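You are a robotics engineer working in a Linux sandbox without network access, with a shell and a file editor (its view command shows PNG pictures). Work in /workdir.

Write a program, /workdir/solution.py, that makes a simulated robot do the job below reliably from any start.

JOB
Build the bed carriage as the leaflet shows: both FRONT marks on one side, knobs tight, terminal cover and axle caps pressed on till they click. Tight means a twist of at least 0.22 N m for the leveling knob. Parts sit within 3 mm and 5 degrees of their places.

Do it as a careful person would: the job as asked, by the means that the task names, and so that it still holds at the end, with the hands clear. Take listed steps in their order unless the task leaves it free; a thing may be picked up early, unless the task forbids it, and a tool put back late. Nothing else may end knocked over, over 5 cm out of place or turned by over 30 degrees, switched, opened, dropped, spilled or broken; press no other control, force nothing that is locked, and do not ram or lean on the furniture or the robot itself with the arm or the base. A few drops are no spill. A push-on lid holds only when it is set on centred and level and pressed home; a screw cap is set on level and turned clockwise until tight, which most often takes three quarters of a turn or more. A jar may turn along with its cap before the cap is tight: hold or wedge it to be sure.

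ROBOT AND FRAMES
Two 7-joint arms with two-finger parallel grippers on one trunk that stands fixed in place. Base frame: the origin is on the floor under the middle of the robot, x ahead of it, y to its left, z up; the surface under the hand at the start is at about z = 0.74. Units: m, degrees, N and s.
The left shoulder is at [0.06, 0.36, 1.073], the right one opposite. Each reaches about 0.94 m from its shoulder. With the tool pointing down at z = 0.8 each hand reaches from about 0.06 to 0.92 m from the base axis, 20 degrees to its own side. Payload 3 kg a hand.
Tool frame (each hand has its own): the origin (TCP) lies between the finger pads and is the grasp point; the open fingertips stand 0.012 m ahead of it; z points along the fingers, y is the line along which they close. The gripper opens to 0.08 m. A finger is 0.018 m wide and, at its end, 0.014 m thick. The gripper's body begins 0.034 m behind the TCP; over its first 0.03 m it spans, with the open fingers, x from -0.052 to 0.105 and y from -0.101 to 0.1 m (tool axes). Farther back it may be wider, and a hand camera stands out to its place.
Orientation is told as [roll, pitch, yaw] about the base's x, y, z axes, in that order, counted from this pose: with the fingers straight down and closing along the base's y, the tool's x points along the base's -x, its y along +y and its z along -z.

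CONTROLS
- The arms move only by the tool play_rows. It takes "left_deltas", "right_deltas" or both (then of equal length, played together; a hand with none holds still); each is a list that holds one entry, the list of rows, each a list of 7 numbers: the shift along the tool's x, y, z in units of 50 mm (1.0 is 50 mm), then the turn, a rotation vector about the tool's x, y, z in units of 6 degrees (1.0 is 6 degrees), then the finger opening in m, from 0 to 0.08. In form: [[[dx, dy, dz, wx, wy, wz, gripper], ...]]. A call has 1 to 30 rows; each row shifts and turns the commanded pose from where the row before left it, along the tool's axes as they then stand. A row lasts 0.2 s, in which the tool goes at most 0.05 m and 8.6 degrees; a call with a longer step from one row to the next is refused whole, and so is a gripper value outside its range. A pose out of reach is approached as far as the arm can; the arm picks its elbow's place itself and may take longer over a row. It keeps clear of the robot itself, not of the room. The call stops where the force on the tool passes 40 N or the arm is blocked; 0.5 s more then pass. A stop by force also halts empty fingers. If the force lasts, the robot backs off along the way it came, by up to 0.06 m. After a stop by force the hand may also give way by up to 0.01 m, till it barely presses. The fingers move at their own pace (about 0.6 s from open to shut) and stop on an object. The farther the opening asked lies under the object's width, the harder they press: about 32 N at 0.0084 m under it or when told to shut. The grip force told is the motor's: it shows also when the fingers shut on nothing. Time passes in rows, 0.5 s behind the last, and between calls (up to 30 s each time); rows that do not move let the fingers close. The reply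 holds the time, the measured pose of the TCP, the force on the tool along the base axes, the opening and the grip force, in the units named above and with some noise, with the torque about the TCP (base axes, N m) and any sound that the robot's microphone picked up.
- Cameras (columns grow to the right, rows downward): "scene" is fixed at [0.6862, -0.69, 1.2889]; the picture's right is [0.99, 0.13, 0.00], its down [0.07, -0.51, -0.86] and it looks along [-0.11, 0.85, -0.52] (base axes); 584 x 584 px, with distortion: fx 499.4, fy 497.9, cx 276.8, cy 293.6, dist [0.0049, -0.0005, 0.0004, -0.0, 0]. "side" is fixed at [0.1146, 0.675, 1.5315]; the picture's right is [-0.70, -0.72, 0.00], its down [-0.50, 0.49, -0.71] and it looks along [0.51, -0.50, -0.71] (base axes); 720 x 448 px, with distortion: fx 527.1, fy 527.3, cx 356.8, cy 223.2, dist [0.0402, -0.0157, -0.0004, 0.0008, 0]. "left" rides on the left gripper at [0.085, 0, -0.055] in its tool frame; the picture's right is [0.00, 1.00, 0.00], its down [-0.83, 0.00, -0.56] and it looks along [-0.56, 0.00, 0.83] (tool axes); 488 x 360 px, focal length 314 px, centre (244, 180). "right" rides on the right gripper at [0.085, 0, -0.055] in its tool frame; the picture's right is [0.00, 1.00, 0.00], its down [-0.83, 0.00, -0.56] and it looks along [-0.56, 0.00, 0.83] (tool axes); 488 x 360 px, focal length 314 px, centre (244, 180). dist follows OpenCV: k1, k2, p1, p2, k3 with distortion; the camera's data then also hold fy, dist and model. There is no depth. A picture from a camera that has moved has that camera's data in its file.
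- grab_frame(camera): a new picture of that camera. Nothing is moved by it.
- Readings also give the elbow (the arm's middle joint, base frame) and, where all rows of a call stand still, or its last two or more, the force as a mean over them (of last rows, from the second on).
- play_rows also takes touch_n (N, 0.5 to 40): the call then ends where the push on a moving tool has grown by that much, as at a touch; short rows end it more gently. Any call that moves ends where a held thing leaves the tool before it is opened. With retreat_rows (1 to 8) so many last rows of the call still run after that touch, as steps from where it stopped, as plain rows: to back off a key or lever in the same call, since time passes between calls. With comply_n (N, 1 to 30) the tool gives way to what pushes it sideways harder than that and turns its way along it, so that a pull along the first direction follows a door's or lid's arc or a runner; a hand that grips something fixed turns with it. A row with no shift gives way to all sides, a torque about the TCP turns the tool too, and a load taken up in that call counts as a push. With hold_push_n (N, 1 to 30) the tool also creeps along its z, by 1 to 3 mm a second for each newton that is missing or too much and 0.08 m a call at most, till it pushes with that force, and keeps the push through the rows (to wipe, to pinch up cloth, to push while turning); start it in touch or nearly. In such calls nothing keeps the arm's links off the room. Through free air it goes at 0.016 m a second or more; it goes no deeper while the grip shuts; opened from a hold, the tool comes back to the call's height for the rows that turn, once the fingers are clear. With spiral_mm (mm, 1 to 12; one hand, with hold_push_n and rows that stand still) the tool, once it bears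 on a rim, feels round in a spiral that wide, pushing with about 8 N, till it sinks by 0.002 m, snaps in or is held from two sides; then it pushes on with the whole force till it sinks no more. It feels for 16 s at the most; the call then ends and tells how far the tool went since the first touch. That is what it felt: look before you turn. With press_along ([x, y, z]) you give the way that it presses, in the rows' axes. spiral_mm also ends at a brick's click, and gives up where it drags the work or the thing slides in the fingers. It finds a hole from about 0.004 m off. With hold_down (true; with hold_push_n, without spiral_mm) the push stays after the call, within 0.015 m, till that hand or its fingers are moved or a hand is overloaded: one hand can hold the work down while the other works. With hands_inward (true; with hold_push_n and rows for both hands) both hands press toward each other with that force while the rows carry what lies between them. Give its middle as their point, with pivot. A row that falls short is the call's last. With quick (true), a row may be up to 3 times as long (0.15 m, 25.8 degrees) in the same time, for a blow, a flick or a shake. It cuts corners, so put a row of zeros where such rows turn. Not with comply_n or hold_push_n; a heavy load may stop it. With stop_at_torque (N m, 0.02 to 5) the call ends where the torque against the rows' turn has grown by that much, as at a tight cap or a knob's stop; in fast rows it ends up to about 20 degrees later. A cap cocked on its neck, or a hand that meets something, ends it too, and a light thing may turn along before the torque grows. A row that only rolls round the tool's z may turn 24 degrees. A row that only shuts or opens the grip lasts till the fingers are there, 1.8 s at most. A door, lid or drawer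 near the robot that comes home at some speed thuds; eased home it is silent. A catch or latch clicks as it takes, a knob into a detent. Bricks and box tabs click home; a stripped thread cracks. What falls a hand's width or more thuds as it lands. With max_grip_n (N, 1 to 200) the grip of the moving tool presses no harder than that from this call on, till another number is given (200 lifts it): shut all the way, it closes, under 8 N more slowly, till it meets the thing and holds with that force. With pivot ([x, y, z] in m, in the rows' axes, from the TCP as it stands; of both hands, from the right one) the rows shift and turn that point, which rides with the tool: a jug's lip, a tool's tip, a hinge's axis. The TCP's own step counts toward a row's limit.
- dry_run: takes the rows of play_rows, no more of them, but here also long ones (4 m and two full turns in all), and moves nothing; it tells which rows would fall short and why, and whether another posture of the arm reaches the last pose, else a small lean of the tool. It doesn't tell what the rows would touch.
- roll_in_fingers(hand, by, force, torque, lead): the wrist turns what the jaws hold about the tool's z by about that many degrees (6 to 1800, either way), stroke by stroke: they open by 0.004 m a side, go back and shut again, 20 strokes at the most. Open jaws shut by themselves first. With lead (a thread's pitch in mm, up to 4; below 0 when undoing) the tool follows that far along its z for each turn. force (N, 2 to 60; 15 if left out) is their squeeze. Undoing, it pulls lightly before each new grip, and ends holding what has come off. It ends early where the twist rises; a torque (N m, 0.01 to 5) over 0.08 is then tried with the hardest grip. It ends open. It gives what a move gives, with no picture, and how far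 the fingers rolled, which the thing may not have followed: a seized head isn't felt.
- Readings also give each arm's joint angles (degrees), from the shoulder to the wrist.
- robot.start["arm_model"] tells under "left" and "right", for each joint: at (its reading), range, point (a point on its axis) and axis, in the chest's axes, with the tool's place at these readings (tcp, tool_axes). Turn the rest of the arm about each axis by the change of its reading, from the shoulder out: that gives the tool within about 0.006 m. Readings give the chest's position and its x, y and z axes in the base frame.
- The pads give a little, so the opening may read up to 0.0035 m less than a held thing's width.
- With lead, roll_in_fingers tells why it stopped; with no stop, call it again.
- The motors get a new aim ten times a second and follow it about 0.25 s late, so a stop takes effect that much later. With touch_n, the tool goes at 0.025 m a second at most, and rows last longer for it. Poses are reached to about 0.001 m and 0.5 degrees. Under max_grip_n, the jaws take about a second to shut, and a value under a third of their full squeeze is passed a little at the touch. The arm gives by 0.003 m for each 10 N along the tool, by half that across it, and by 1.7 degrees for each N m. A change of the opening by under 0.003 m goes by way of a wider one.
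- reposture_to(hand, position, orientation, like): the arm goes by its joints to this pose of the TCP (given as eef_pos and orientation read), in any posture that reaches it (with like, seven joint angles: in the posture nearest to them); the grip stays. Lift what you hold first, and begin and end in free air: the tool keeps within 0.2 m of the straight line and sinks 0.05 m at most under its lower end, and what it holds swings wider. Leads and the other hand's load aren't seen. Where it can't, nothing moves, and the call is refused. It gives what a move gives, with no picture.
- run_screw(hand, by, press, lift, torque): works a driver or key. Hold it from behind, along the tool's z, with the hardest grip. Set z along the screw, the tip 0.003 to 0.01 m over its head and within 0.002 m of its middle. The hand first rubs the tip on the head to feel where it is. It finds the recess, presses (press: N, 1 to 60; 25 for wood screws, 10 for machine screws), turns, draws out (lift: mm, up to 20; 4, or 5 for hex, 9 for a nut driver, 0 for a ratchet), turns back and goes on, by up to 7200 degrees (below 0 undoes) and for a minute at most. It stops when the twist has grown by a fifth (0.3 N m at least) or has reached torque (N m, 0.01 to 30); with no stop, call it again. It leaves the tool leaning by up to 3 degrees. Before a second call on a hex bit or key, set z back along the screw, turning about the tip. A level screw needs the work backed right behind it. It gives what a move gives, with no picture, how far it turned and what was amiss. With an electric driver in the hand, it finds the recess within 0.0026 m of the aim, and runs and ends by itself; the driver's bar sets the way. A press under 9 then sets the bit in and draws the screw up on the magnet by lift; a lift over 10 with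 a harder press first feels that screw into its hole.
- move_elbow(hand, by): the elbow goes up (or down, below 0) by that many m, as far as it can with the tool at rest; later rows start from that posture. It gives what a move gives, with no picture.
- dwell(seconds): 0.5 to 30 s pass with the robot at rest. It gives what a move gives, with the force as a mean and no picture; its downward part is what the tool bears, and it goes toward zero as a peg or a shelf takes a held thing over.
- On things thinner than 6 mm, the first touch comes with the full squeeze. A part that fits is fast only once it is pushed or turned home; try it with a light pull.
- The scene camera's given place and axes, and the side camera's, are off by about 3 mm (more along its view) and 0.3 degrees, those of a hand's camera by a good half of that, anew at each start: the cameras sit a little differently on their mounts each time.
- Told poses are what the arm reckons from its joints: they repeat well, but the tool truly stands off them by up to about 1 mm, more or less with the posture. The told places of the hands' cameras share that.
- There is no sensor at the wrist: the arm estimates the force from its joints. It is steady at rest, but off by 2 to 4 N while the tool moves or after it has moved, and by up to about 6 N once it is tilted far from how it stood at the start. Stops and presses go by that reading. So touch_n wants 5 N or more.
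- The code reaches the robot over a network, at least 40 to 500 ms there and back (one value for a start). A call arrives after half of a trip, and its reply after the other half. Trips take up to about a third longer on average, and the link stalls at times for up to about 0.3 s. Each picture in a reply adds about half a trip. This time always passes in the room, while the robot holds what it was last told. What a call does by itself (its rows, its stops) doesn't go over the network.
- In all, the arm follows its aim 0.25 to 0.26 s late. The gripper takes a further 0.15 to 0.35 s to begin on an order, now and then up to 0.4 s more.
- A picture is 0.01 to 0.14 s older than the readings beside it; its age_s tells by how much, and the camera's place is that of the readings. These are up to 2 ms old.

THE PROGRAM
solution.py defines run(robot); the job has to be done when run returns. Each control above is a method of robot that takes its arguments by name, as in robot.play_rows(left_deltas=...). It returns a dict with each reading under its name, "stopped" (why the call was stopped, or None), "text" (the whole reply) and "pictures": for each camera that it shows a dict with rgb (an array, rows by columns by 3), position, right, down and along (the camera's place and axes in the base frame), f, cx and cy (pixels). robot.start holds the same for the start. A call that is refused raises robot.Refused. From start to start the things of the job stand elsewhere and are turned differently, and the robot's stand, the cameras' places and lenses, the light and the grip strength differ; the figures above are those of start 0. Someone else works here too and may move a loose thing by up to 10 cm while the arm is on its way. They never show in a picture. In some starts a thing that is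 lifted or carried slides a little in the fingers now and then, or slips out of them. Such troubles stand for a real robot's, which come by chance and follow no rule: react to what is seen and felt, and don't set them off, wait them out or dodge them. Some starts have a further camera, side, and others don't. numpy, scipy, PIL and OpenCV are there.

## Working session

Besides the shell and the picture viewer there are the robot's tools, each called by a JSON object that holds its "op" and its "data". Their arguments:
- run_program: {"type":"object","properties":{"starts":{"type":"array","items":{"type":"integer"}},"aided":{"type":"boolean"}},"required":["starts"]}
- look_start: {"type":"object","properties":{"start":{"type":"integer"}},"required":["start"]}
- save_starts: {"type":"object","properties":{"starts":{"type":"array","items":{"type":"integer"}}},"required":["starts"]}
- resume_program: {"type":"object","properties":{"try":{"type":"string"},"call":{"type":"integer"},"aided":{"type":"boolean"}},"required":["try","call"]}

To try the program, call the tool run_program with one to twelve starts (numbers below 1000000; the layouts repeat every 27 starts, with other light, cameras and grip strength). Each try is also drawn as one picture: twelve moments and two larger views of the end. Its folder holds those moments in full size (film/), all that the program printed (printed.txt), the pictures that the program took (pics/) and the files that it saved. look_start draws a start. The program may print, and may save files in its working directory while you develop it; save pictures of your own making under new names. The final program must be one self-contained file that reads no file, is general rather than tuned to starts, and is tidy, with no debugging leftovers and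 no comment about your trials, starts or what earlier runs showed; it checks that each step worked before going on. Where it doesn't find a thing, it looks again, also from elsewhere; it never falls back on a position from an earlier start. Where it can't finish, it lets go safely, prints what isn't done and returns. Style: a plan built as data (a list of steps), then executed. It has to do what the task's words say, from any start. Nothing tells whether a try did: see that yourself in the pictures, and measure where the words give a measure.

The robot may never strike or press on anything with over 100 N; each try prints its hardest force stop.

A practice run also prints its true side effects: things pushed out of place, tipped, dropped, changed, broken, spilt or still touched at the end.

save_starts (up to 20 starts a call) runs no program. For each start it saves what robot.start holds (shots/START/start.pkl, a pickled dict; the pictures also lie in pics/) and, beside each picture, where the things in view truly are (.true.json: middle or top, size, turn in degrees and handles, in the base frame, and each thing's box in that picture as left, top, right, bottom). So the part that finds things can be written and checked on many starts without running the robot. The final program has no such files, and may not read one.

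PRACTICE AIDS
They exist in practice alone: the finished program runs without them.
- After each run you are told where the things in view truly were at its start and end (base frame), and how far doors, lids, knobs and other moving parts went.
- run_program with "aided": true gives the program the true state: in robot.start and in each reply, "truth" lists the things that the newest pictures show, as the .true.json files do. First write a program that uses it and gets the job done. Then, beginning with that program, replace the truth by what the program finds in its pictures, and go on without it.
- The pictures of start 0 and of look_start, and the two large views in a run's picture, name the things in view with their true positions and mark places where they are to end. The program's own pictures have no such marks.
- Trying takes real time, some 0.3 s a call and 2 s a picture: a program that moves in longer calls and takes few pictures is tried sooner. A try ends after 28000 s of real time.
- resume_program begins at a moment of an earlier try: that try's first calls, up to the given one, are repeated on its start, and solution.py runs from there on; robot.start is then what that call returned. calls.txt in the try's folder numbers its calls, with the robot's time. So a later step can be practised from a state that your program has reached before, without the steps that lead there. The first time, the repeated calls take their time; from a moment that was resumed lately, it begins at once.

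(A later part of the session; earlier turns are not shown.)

{"op": "run_program", "data": {"starts": [3,12,16,26,21,11,14,17,19,22], "aided": true}}

```text
start 3: the program ran to its end; ended at 944 s after 448 calls; force stops 0; side effects: none; picture: runs/014_start3/film.png
truly, at the start (base frame, m): silicone spacer middle [0.825, 0.027, 0.749], turned -56.0 degrees; silicone spacer middle [0.627, -0.021, 0.749], turned -98.0 degrees; silicone spacer middle [0.569, 0.337, 0.749], turned 167.0 degrees; silicone spacer middle [0.685, 0.35, 0.749], turned 26.0 degrees; carriage plate middle [0.681, 0.255, 0.765], turned -8.0 degrees; guide wheel middle [0.86, -0.215, 0.745], turned 28.0 degrees; guide wheel middle [0.59, -0.066, 0.745], turned 132.0 degrees; guide wheel middle [0.768, -0.202, 0.745], turned 15.0 degrees; terminal cover middle [0.617, 0.026, 0.747], turned -143.0 degrees; leveling knob middle [0.635, -0.275, 0.747], turned -90.0 degrees; leveling knob middle [0.635, -0.345, 0.747], turned -90.0 degrees; leveling knob middle [0.705, -0.275, 0.747], turned -90.0 degrees; leveling knob middle [0.701, -0.362, 0.747], turned -141.0 degrees; axle cap middle [0.835, -0.26, 0.747], turned -90.0 degrees; axle cap middle [0.818, -0.33, 0.747], turned 97.0 degrees; axle cap middle [0.835, -0.38, 0.747], turned -90.0 degrees
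truly, at the end (base frame, m): silicone spacer middle [0.699, -0.022, 0.762], turned -26.0 degrees; silicone spacer middle [0.823, -0.022, 0.762], turned -99.0 degrees; silicone spacer middle [0.823, -0.158, 0.762], turned 113.0 degrees; silicone spacer middle [0.699, -0.158, 0.762], turned -2.0 degrees; carriage plate middle [0.761, -0.09, 0.785], turned -90.0 degrees; guide wheel middle [0.734, -0.07, 0.786], turned -3.0 degrees; guide wheel middle [0.788, -0.07, 0.786], turned 163.0 degrees; guide wheel middle [0.761, -0.11, 0.786], turned -15.0 degrees; terminal cover middle [0.829, -0.09, 0.76], turned -90.0 degrees; leveling knob middle [0.698, -0.158, 0.783], turned -137.0 degrees; leveling knob middle [0.698, -0.022, 0.783], turned -99.0 degrees; leveling knob middle [0.822, -0.022, 0.783], turned -104.0 degrees; leveling knob middle [0.822, -0.158, 0.783], turned -158.0 degrees; axle cap middle [0.734, -0.07, 0.798], turned -76.0 degrees; axle cap middle [0.788, -0.07, 0.798], turned 142.0 degrees; axle cap middle [0.761, -0.11, 0.798], turned -45.0 degrees

start 12: the program ran to its end; ended at 3160 s after 1261 calls; force stops 0; side effects: none; picture: runs/014_start12/film.png
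truly, at the start (base frame, m): silicone spacer middle [0.662, 0.165, 0.749], turned 142.0 degrees; silicone spacer middle [0.664, 0.236, 0.749], turned 118.0 degrees; silicone spacer middle [0.79, 0.378, 0.749], turned -138.0 degrees; silicone spacer middle [0.673, 0.309, 0.749], turned 119.0 degrees; carriage plate middle [0.808, 0.242, 0.772], turned 110.0 degrees; guide wheel middle [0.648, -0.033, 0.745], turned -124.0 degrees; guide wheel middle [0.626, -0.126, 0.745], turned -176.0 degrees; guide wheel middle [0.754, -0.178, 0.745], turned 37.0 degrees; terminal cover middle [0.673, 0.055, 0.747], turned -151.0 degrees; leveling knob middle [0.701, -0.128, 0.747], turned -95.0 degrees; leveling knob middle [0.785, -0.311, 0.747], turned -27.0 degrees; leveling knob middle [0.695, -0.202, 0.747], turned -70.0 degrees; leveling knob middle [0.762, -0.233, 0.747], turned -96.0 degrees; axle cap middle [0.862, -0.155, 0.747], turned -65.0 degrees; axle cap middle [0.872, -0.194, 0.747], turned -81.0 degrees; axle cap middle [0.811, -0.192, 0.747], turned 141.0 degrees
truly, at the end (base frame, m): silicone spacer middle [0.872, 0.078, 0.762], turned -38.0 degrees; silicone spacer middle [0.872, -0.058, 0.762], turned 119.0 degrees; silicone spacer middle [0.748, 0.078, 0.762], turned -165.0 degrees; silicone spacer middle [0.747, -0.058, 0.762], turned 89.0 degrees; carriage plate middle [0.81, 0.01, 0.785], turned -90.0 degrees; guide wheel middle [0.632, -0.103, 0.745], turned 167.0 degrees; guide wheel middle [0.838, 0.03, 0.786], turned -162.0 degrees; guide wheel middle [0.811, -0.01, 0.786], turned -136.0 degrees; terminal cover middle [0.879, 0.01, 0.76], turned -90.0 degrees; leveling knob middle [0.872, 0.078, 0.783], turned -125.0 degrees; leveling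 knob middle [0.748, 0.078, 0.783], turned -41.0 degrees; leveling knob middle [0.871, -0.058, 0.783], turned -127.0 degrees; leveling knob middle [0.747, -0.058, 0.783], turned -95.0 degrees; axle cap middle [0.862, -0.155, 0.747], turned -65.0 degrees; axle cap middle [0.872, -0.194, 0.747], turned -81.0 degrees; axle cap middle [0.811, -0.192, 0.747], turned 141.0 degrees

start 16: the program ran to its end; ended at 1517 s after 677 calls; force stops 0; side effects: none; picture: runs/014_start16/film.png
truly, at the start (base frame, m): silicone spacer middle [0.607, -0.016, 0.749], turned -46.0 degrees; silicone spacer middle [0.629, 0.035, 0.749], turned -151.0 degrees; silicone spacer middle [0.579, 0.048, 0.749], turned -118.0 degrees; silicone spacer middle [0.776, 0.501, 0.749], turned -47.0 degrees; carriage plate middle [0.691, 0.355, 0.768], turned 159.0 degrees; guide wheel middle [0.584, -0.102, 0.745], turned 180.0 degrees; guide wheel middle [0.841, -0.393, 0.745], turned -93.0 degrees; guide wheel middle [0.781, -0.134, 0.745], turned -98.0 degrees; terminal cover middle [0.7, 0.152, 0.747], turned -179.0 degrees; leveling knob middle [0.643, -0.172, 0.747], turned -97.0 degrees; leveling knob middle [0.619, -0.289, 0.747], turned -80.0 degrees; leveling knob middle [0.701, -0.16, 0.747], turned -89.0 degrees; leveling knob middle [0.763, -0.277, 0.747], turned -73.0 degrees; axle cap middle [0.891, -0.079, 0.747], turned -81.0 degrees; axle cap middle [0.859, -0.15, 0.747], turned -71.0 degrees; axle cap middle [0.824, -0.241, 0.747], turned -88.0 degrees
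truly, at the end (base frame, m): silicone spacer middle [0.823, -0.058, 0.762], turned -61.0 degrees; silicone spacer middle [0.698, -0.057, 0.762], turned -153.0 degrees; silicone spacer middle [0.823, 0.078, 0.762], turned -118.0 degrees; silicone spacer middle [0.698, 0.079, 0.762], turned -77.0 degrees; carriage plate middle [0.76, 0.011, 0.785], turned -90.0 degrees; guide wheel middle [0.76, -0.009, 0.786], turned 140.0 degrees; guide wheel middle [0.596, 0.101, 0.745], turned 4.0 degrees; guide wheel middle [0.787, 0.031, 0.786], turned -83.0 degrees; terminal cover middle [0.829, 0.01, 0.76], turned 89.0 degrees; leveling knob middle [0.822, 0.078, 0.783], turned -119.0 degrees; leveling knob middle [0.698, 0.078, 0.783], turned -110.0 degrees; leveling knob middle [0.822, -0.058, 0.783], turned -136.0 degrees; leveling knob middle [0.698, -0.058, 0.783], turned -96.0 degrees; axle cap middle [0.891, -0.079, 0.747], turned -81.0 degrees; axle cap middle [0.859, -0.15, 0.747], turned -71.0 degrees; axle cap middle [0.824, -0.241, 0.747], turned -88.0 degrees

start 26: the program ran to its end; ended at 1313 s after 539 calls; force stops 0; side effects: none; picture: runs/014_start26/film.png
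truly, at the start (base frame, m): silicone spacer middle [0.78, 0.26, 0.749], turned 96.0 degrees; silicone spacer middle [0.658, 0.09, 0.749], turned -117.0 degrees; silicone spacer middle [0.674, 0.357, 0.749], turned 106.0 degrees; silicone spacer middle [0.649, 0.311, 0.749], turned 74.0 degrees; carriage plate middle [0.728, 0.135, 0.772], turned -19.0 degrees; guide wheel middle [0.902, -0.22, 0.745], turned -94.0 degrees; guide wheel middle [0.622, -0.151, 0.745], turned -100.0 degrees; guide wheel middle [0.632, -0.304, 0.745], turned 17.0 degrees; terminal cover middle [0.617, -0.001, 0.747], turned -80.0 degrees; leveling knob middle [0.763, -0.259, 0.747], turned -84.0 degrees; leveling knob middle [0.646, -0.38, 0.747], turned -91.0 degrees; leveling knob middle [0.701, -0.253, 0.747], turned -72.0 degrees; leveling knob middle [0.757, -0.36, 0.747], turned -58.0 degrees; axle cap middle [0.888, -0.176, 0.747], turned -103.0 degrees; axle cap middle [0.858, -0.238, 0.747], turned -155.0 degrees; axle cap middle [0.865, -0.332, 0.747], turned -72.0 degrees
truly, at the end (base frame, m): silicone spacer middle [0.822, -0.023, 0.762], turned 66.0 degrees; silicone spacer middle [0.698, -0.022, 0.762], turned -132.0 degrees; silicone spacer middle [0.698, -0.159, 0.762], turned 78.0 degrees; carriage plate middle [0.76, -0.09, 0.785], turned -90.0 degrees; guide wheel middle [0.733, -0.07, 0.786], turned -78.0 degrees; guide wheel middle [0.787, -0.07, 0.786], turned -85.0 degrees; guide wheel middle [0.76, -0.11, 0.786], turned 48.0 degrees; terminal cover middle [0.828, -0.091, 0.76], turned -90.0 degrees; leveling knob middle [0.822, -0.023, 0.783], turned -108.0 degrees; leveling knob middle [0.698, -0.023, 0.783], turned -92.0 degrees; leveling knob middle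 [0.697, -0.159, 0.783], turned -126.0 degrees; leveling knob middle [0.821, -0.159, 0.783], turned -93.0 degrees; axle cap middle [0.787, -0.07, 0.798], turned -72.0 degrees; axle cap middle [0.733, -0.07, 0.798], turned -94.0 degrees; axle cap middle [0.76, -0.11, 0.798], turned -42.0 degrees

start 21: the program ran to its end; ended at 1100 s after 504 calls; force stops 0; side effects: none; picture: runs/014_start21/film.png
truly, at the start (base frame, m): silicone spacer middle [0.57, -0.013, 0.749], turned -108.0 degrees; silicone spacer middle [0.881, 0.14, 0.749], turned 1.0 degrees; silicone spacer middle [0.549, 0.025, 0.749], turned -92.0 degrees; silicone spacer middle [0.798, 0.178, 0.749], turned 143.0 degrees; carriage plate middle [0.626, 0.215, 0.771], turned -69.0 degrees; guide wheel middle [0.719, -0.286, 0.745], turned 4.0 degrees; guide wheel middle [0.847, -0.232, 0.745], turned 168.0 degrees; guide wheel middle [0.735, -0.225, 0.745], turned 151.0 degrees; terminal cover middle [0.563, 0.148, 0.747], turned -72.0 degrees; leveling knob middle [0.561, -0.114, 0.747], turned -71.0 degrees; leveling knob middle [0.582, -0.25, 0.747], turned -118.0 degrees; leveling knob middle [0.689, -0.171, 0.747], turned -101.0 degrees; leveling knob middle [0.657, -0.246, 0.747], turned 28.0 degrees; axle cap middle [0.876, -0.133, 0.747], turned -84.0 degrees; axle cap middle [0.796, -0.188, 0.747], turned -60.0 degrees; axle cap middle [0.783, -0.225, 0.747], turned -69.0 degrees
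truly, at the end (base frame, m): silicone spacer middle [0.771, -0.058, 0.762], turned -122.0 degrees; silicone spacer middle [0.648, 0.079, 0.762], turned -14.0 degrees; silicone spacer middle [0.772, 0.079, 0.762], turned -77.0 degrees; silicone spacer middle [0.648, -0.058, 0.762], turned 160.0 degrees; carriage plate middle [0.71, 0.01, 0.785], turned -90.0 degrees; guide wheel middle [0.71, -0.01, 0.786], turned 48.0 degrees; guide wheel middle [0.684, 0.03, 0.786], turned -163.0 degrees; guide wheel middle [0.737, 0.03, 0.786], turned -165.0 degrees; terminal cover middle [0.779, 0.01, 0.76], turned -90.0 degrees; leveling knob middle [0.772, 0.078, 0.783], turned -108.0 degrees; leveling knob middle [0.648, 0.078, 0.783], turned -117.0 degrees; leveling knob middle [0.772, -0.058, 0.783], turned -121.0 degrees; leveling knob middle [0.648, -0.058, 0.783], turned 13.0 degrees; axle cap middle [0.684, 0.03, 0.798], turned -70.0 degrees; axle cap middle [0.738, 0.03, 0.798], turned -46.0 degrees; axle cap middle [0.71, -0.01, 0.798], turned -24.0 degrees

start 11: the program ran to its end; ended at 1049 s after 448 calls; force stops 0; side effects: none; picture: runs/014_start11/film.png
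truly, at the start (base frame, m): silicone spacer middle [0.591, 0.483, 0.749], turned 166.0 degrees; silicone spacer middle [0.566, 0.448, 0.749], turned -164.0 degrees; silicone spacer middle [0.623, 0.287, 0.749], turned -6.0 degrees; silicone spacer middle [0.57, 0.372, 0.749], turned -146.0 degrees; carriage plate middle [0.75, 0.445, 0.758], turned 101.0 degrees; guide wheel middle [0.857, -0.023, 0.745], turned 136.0 degrees; guide wheel middle [0.666, -0.257, 0.745], turned -2.0 degrees; guide wheel middle [0.821, -0.175, 0.745], turned -170.0 degrees; terminal cover middle [0.561, 0.226, 0.747], turned -94.0 degrees; leveling knob middle [0.578, -0.035, 0.747], turned -70.0 degrees; leveling knob middle [0.582, -0.157, 0.747], turned -151.0 degrees; leveling knob middle [0.646, -0.048, 0.747], turned -88.0 degrees; leveling knob middle [0.741, -0.134, 0.747], turned -85.0 degrees; axle cap middle [0.851, 0.027, 0.747], turned -97.0 degrees; axle cap middle [0.796, -0.102, 0.747], turned -81.0 degrees; axle cap middle [0.8, -0.061, 0.747], turned -128.0 degrees
truly, at the end (base frame, m): silicone spacer middle [0.647, 0.177, 0.762], turned 137.0 degrees; silicone spacer middle [0.647, 0.041, 0.762], turned 165.0 degrees; silicone spacer middle [0.771, 0.177, 0.762], turned -22.0 degrees; silicone spacer middle [0.772, 0.042, 0.762], turned -161.0 degrees; carriage plate middle [0.709, 0.109, 0.785], turned -90.0 degrees; guide wheel middle [0.682, 0.129, 0.786], turned 88.0 degrees; guide wheel middle [0.709, 0.089, 0.786], turned 15.0 degrees; guide wheel middle [0.736, 0.129, 0.786], turned -156.0 degrees; terminal cover middle [0.779, 0.109, 0.76], turned -90.0 degrees; leveling knob middle [0.648, 0.041, 0.783], turned -123.0 degrees; leveling knob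 middle [0.772, 0.041, 0.783], turned -159.0 degrees; leveling knob middle [0.772, 0.177, 0.783], turned -113.0 degrees; leveling knob middle [0.648, 0.177, 0.783], turned -98.0 degrees; axle cap middle [0.736, 0.129, 0.798], turned 80.0 degrees; axle cap middle [0.709, 0.089, 0.798], turned -96.0 degrees; axle cap middle [0.682, 0.129, 0.798], turned -112.0 degrees

start 14: the program ran to its end; ended at 2087 s after 1098 calls; force stops 0; side effects: none; picture: runs/014_start14/film.png
truly, at the start (base frame, m): silicone spacer middle [0.555, 0.504, 0.749], turned 81.0 degrees; silicone spacer middle [0.464, 0.194, 0.749], turned -33.0 degrees; silicone spacer middle [0.516, 0.603, 0.749], turned 102.0 degrees; silicone spacer middle [0.69, 0.502, 0.749], turned -53.0 degrees; carriage plate middle [0.646, 0.406, 0.772], turned -38.0 degrees; guide wheel middle [0.668, 0.267, 0.745], turned 12.0 degrees; guide wheel middle [0.753, -0.104, 0.745], turned -82.0 degrees; guide wheel middle [0.636, -0.211, 0.745], turned 59.0 degrees; terminal cover middle [0.457, 0.094, 0.747], turned 157.0 degrees; leveling knob middle [0.454, -0.064, 0.747], turned -77.0 degrees; leveling knob middle [0.528, -0.2, 0.747], turned -97.0 degrees; leveling knob middle [0.539, -0.053, 0.747], turned -123.0 degrees; leveling knob middle [0.56, -0.117, 0.747], turned -91.0 degrees; axle cap middle [0.783, -0.011, 0.747], turned -100.0 degrees; axle cap middle [0.683, -0.118, 0.747], turned -104.0 degrees; axle cap middle [0.806, -0.162, 0.747], turned -121.0 degrees
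truly, at the end (base frame, m): silicone spacer middle [0.672, 0.043, 0.762], turned 35.0 degrees; silicone spacer middle [0.672, 0.178, 0.762], turned -33.0 degrees; silicone spacer middle [0.549, 0.042, 0.762], turned 39.0 degrees; silicone spacer middle [0.548, 0.178, 0.762], turned -110.0 degrees; carriage plate middle [0.609, 0.11, 0.785], turned -90.0 degrees; guide wheel middle [0.636, 0.131, 0.786], turned 43.0 degrees; guide wheel middle [0.597, 0.057, 0.758], turned 82.0 degrees; guide wheel middle [0.609, 0.09, 0.786], turned -177.0 degrees; terminal cover middle [0.679, 0.11, 0.76], turned 90.0 degrees; leveling knob middle [0.672, 0.042, 0.788], turned -66.0 degrees; leveling knob middle [0.548, 0.042, 0.788], turned -1.0 degrees; leveling knob middle [0.672, 0.178, 0.788], turned -94.0 degrees; leveling knob middle [0.548, 0.178, 0.788], turned -38.0 degrees; axle cap middle [0.783, -0.011, 0.747], turned -100.0 degrees; axle cap middle [0.683, -0.118, 0.747], turned -104.0 degrees; axle cap middle [0.806, -0.162, 0.747], turned -121.0 degrees

start 17: the program ran to its end; ended at 720 s after 414 calls; force stops 0; side effects: none; picture: runs/014_start17/film.png
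truly, at the start (base frame, m): silicone spacer middle [0.616, 0.601, 0.749], turned 72.0 degrees; silicone spacer middle [0.508, 0.247, 0.749], turned -85.0 degrees; silicone spacer middle [0.487, 0.366, 0.749], turned -54.0 degrees; silicone spacer middle [0.507, 0.164, 0.749], turned -82.0 degrees; carriage plate middle [0.711, 0.368, 0.77], turned 91.0 degrees; guide wheel middle [0.768, -0.036, 0.745], turned 1.0 degrees; guide wheel middle [0.804, 0.083, 0.745], turned 58.0 degrees; guide wheel middle [0.527, 0.082, 0.745], turned 106.0 degrees; terminal cover middle [0.539, 0.365, 0.747], turned 67.0 degrees; leveling knob middle [0.533, -0.04, 0.747], turned -74.0 degrees; leveling knob middle [0.664, -0.084, 0.747], turned -89.0 degrees; leveling knob middle [0.597, -0.083, 0.747], turned -95.0 degrees; leveling knob middle [0.512, -0.148, 0.747], turned -87.0 degrees; axle cap middle [0.61, -0.038, 0.747], turned -122.0 degrees; axle cap middle [0.808, -0.122, 0.747], turned -58.0 degrees; axle cap middle [0.726, -0.065, 0.747], turned -124.0 degrees
truly, at the end (base frame, m): silicone spacer middle [0.603, 0.283, 0.748], turned -27.0 degrees; silicone spacer middle [0.597, 0.042, 0.762], turned -51.0 degrees; silicone spacer middle [0.722, 0.178, 0.762], turned -69.0 degrees; silicone spacer middle [0.721, 0.042, 0.762], turned -92.0 degrees; carriage plate middle [0.711, 0.368, 0.77], turned 91.0 degrees; guide wheel middle [0.768, -0.036, 0.745], turned 1.0 degrees; guide wheel middle [0.804, 0.083, 0.745], turned 58.0 degrees; guide wheel middle [0.527, 0.082, 0.745], turned 106.0 degrees; terminal cover middle [0.729, 0.11, 0.76], turned 90.0 degrees; leveling knob middle [0.533, -0.04, 0.747], turned -74.0 degrees; leveling knob middle [0.664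, -0.084, 0.747], turned -89.0 degrees; leveling knob middle [0.597, -0.083, 0.747], turned -95.0 degrees; leveling knob middle [0.512, -0.148, 0.747], turned -87.0 degrees; axle cap middle [0.61, -0.038, 0.747], turned -122.0 degrees; axle cap middle [0.808, -0.122, 0.747], turned -58.0 degrees; axle cap middle [0.726, -0.065, 0.747], turned -124.0 degrees

start 19: the program ran to its end; ended at 800 s after 472 calls; force stops 0; side effects: none; picture: runs/014_start19/film.png
truly, at the start (base frame, m): silicone spacer middle [0.565, 0.122, 0.749], turned 76.0 degrees; silicone spacer middle [0.65, 0.36, 0.749], turned -137.0 degrees; silicone spacer middle [0.74, 0.06, 0.749], turned -18.0 degrees; silicone spacer middle [0.631, 0.412, 0.749], turned 169.0 degrees; carriage plate middle [0.658, 0.321, 0.772], turned 73.0 degrees; guide wheel middle [0.702, -0.16, 0.745], turned 23.0 degrees; guide wheel middle [0.647, -0.177, 0.745], turned -88.0 degrees; guide wheel middle [0.747, -0.239, 0.745], turned 28.0 degrees; terminal cover middle [0.489, 0.114, 0.747], turned -96.0 degrees; leveling knob middle [0.468, -0.155, 0.747], turned -64.0 degrees; leveling knob middle [0.497, -0.255, 0.747], turned -77.0 degrees; leveling knob middle [0.595, -0.231, 0.747], turned -114.0 degrees; leveling knob middle [0.603, -0.34, 0.747], turned -82.0 degrees; axle cap middle [0.653, -0.238, 0.747], turned -94.0 degrees; axle cap middle [0.702, -0.269, 0.747], turned -125.0 degrees; axle cap middle [0.665, -0.371, 0.747], turned -98.0 degrees
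truly, at the end (base frame, m): silicone spacer middle [0.671, -0.107, 0.762], turned 76.0 degrees; silicone spacer middle [0.547, -0.107, 0.762], turned -162.0 degrees; silicone spacer middle [0.671, 0.029, 0.762], turned -20.0 degrees; silicone spacer middle [0.584, 0.07, 0.748], turned -72.0 degrees; carriage plate middle [0.619, 0.216, 0.772], turned -90.0 degrees; guide wheel middle [0.702, -0.16, 0.745], turned 23.0 degrees; guide wheel middle [0.647, -0.177, 0.745], turned -88.0 degrees; guide wheel middle [0.747, -0.239, 0.745], turned 28.0 degrees; terminal cover middle [0.678, -0.04, 0.76], turned -91.0 degrees; leveling knob middle [0.468, -0.155, 0.747], turned -64.0 degrees; leveling knob middle [0.497, -0.255, 0.747], turned -77.0 degrees; leveling knob middle [0.595, -0.231, 0.747], turned -114.0 degrees; leveling knob middle [0.603, -0.34, 0.747], turned -82.0 degrees; axle cap middle [0.653, -0.238, 0.747], turned -94.0 degrees; axle cap middle [0.702, -0.269, 0.747], turned -125.0 degrees; axle cap middle [0.665, -0.371, 0.747], turned -98.0 degrees

start 22: the program ran to its end; ended at 1078 s after 682 calls; force stops 0; side effects: bc knob3 on the floor; picture: runs/014_start22/film.png
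truly, at the start (base frame, m): silicone spacer middle [0.519, 0.104, 0.749], turned 8.0 degrees; silicone spacer middle [0.515, 0.424, 0.749], turned 96.0 degrees; silicone spacer middle [0.45, 0.168, 0.749], turned 177.0 degrees; silicone spacer middle [0.441, 0.427, 0.749], turned -34.0 degrees; carriage plate middle [0.577, 0.35, 0.765], turned -62.0 degrees; guide wheel middle [0.768, -0.226, 0.745], turned -151.0 degrees; guide wheel middle [0.778, -0.157, 0.745], turned 13.0 degrees; guide wheel middle [0.771, -0.296, 0.745], turned 135.0 degrees; terminal cover middle [0.476, 0.066, 0.747], turned 90.0 degrees; leveling knob middle [0.472, -0.134, 0.747], turned -91.0 degrees; leveling knob middle [0.483, -0.25, 0.747], turned -75.0 degrees; leveling knob middle [0.609, -0.239, 0.747], turned -94.0 degrees; leveling knob middle [0.584, -0.345, 0.747], turned -114.0 degrees; axle cap middle [0.653, -0.232, 0.747], turned -101.0 degrees; axle cap middle [0.544, -0.184, 0.747], turned -161.0 degrees; axle cap middle [0.756, -0.357, 0.747], turned -77.0 degrees
truly, at the end (base frame, m): silicone spacer middle [0.672, 0.028, 0.762], turned -8.0 degrees; silicone spacer middle [0.548, -0.108, 0.762], turned 52.0 degrees; silicone spacer middle [0.672, -0.107, 0.762], turned 152.0 degrees; silicone spacer middle [0.549, 0.029, 0.762], turned -69.0 degrees; carriage plate middle [0.611, -0.039, 0.785], turned -90.0 degrees; guide wheel middle [0.768, -0.226, 0.745], turned -151.0 degrees; guide wheel middle [0.778, -0.157, 0.745], turned 13.0 degrees; guide wheel middle [0.771, -0.296, 0.745], turned 135.0 degrees; terminal cover middle [0.679, -0.04, 0.76], turned 90.0 degrees; leveling knob middle [0.548, -0.108, 0.788], turned -170.0 degrees; leveling knob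 middle [0.672, -0.108, 0.788], turned -84.0 degrees; leveling knob middle [0.672, 0.028, 0.788], turned -80.0 degrees; leveling knob middle [0.419, -0.275, 0.007], turned -48.0 degrees; axle cap middle [0.653, -0.232, 0.747], turned -101.0 degrees; axle cap middle [0.544, -0.184, 0.747], turned -161.0 degrees; axle cap middle [0.756, -0.357, 0.747], turned -77.0 degrees
```

```bash
cd /workdir && ls && wc -l src/*.py && cat tmp/sum.sh
```

```text
__pycache__
build.sh
dev
main.py
pics
runs
shots
solution.py
src
src_v1
start0
tmp
  175 src/a_base.py
  346 src/b_vision.py
  161 src/c_world.py
  347 src/d_hand.py
  334 src/e_job.py
 1363 total
#!/bin/bash
# sum.sh run : troubles only
for d in /workdir/runs/$1_start${3:-*}; do echo "== $d picks $(grep -c '  picked' $d/log.txt) done $(grep -c 'done:' $d/log.txt)"; grep -E "SETBACK|SKIPPED|left the tool|seated False|Traceback|Error|wall|force on|blocked|short by|INSPECTED|NOT PICKED|SET DOWN|JOINTS" $d/log.txt | sed -E 's/leveling |terminal |silicone |guide |axle |carriage //g; s/INSPECTED ([a-z]+) \[[^]]*\] -> /I \1 /; s/ yaw [-0-9.]+ foot/ foot/; s/ +/ /g' | cut -c1-${2:-170}; done
```

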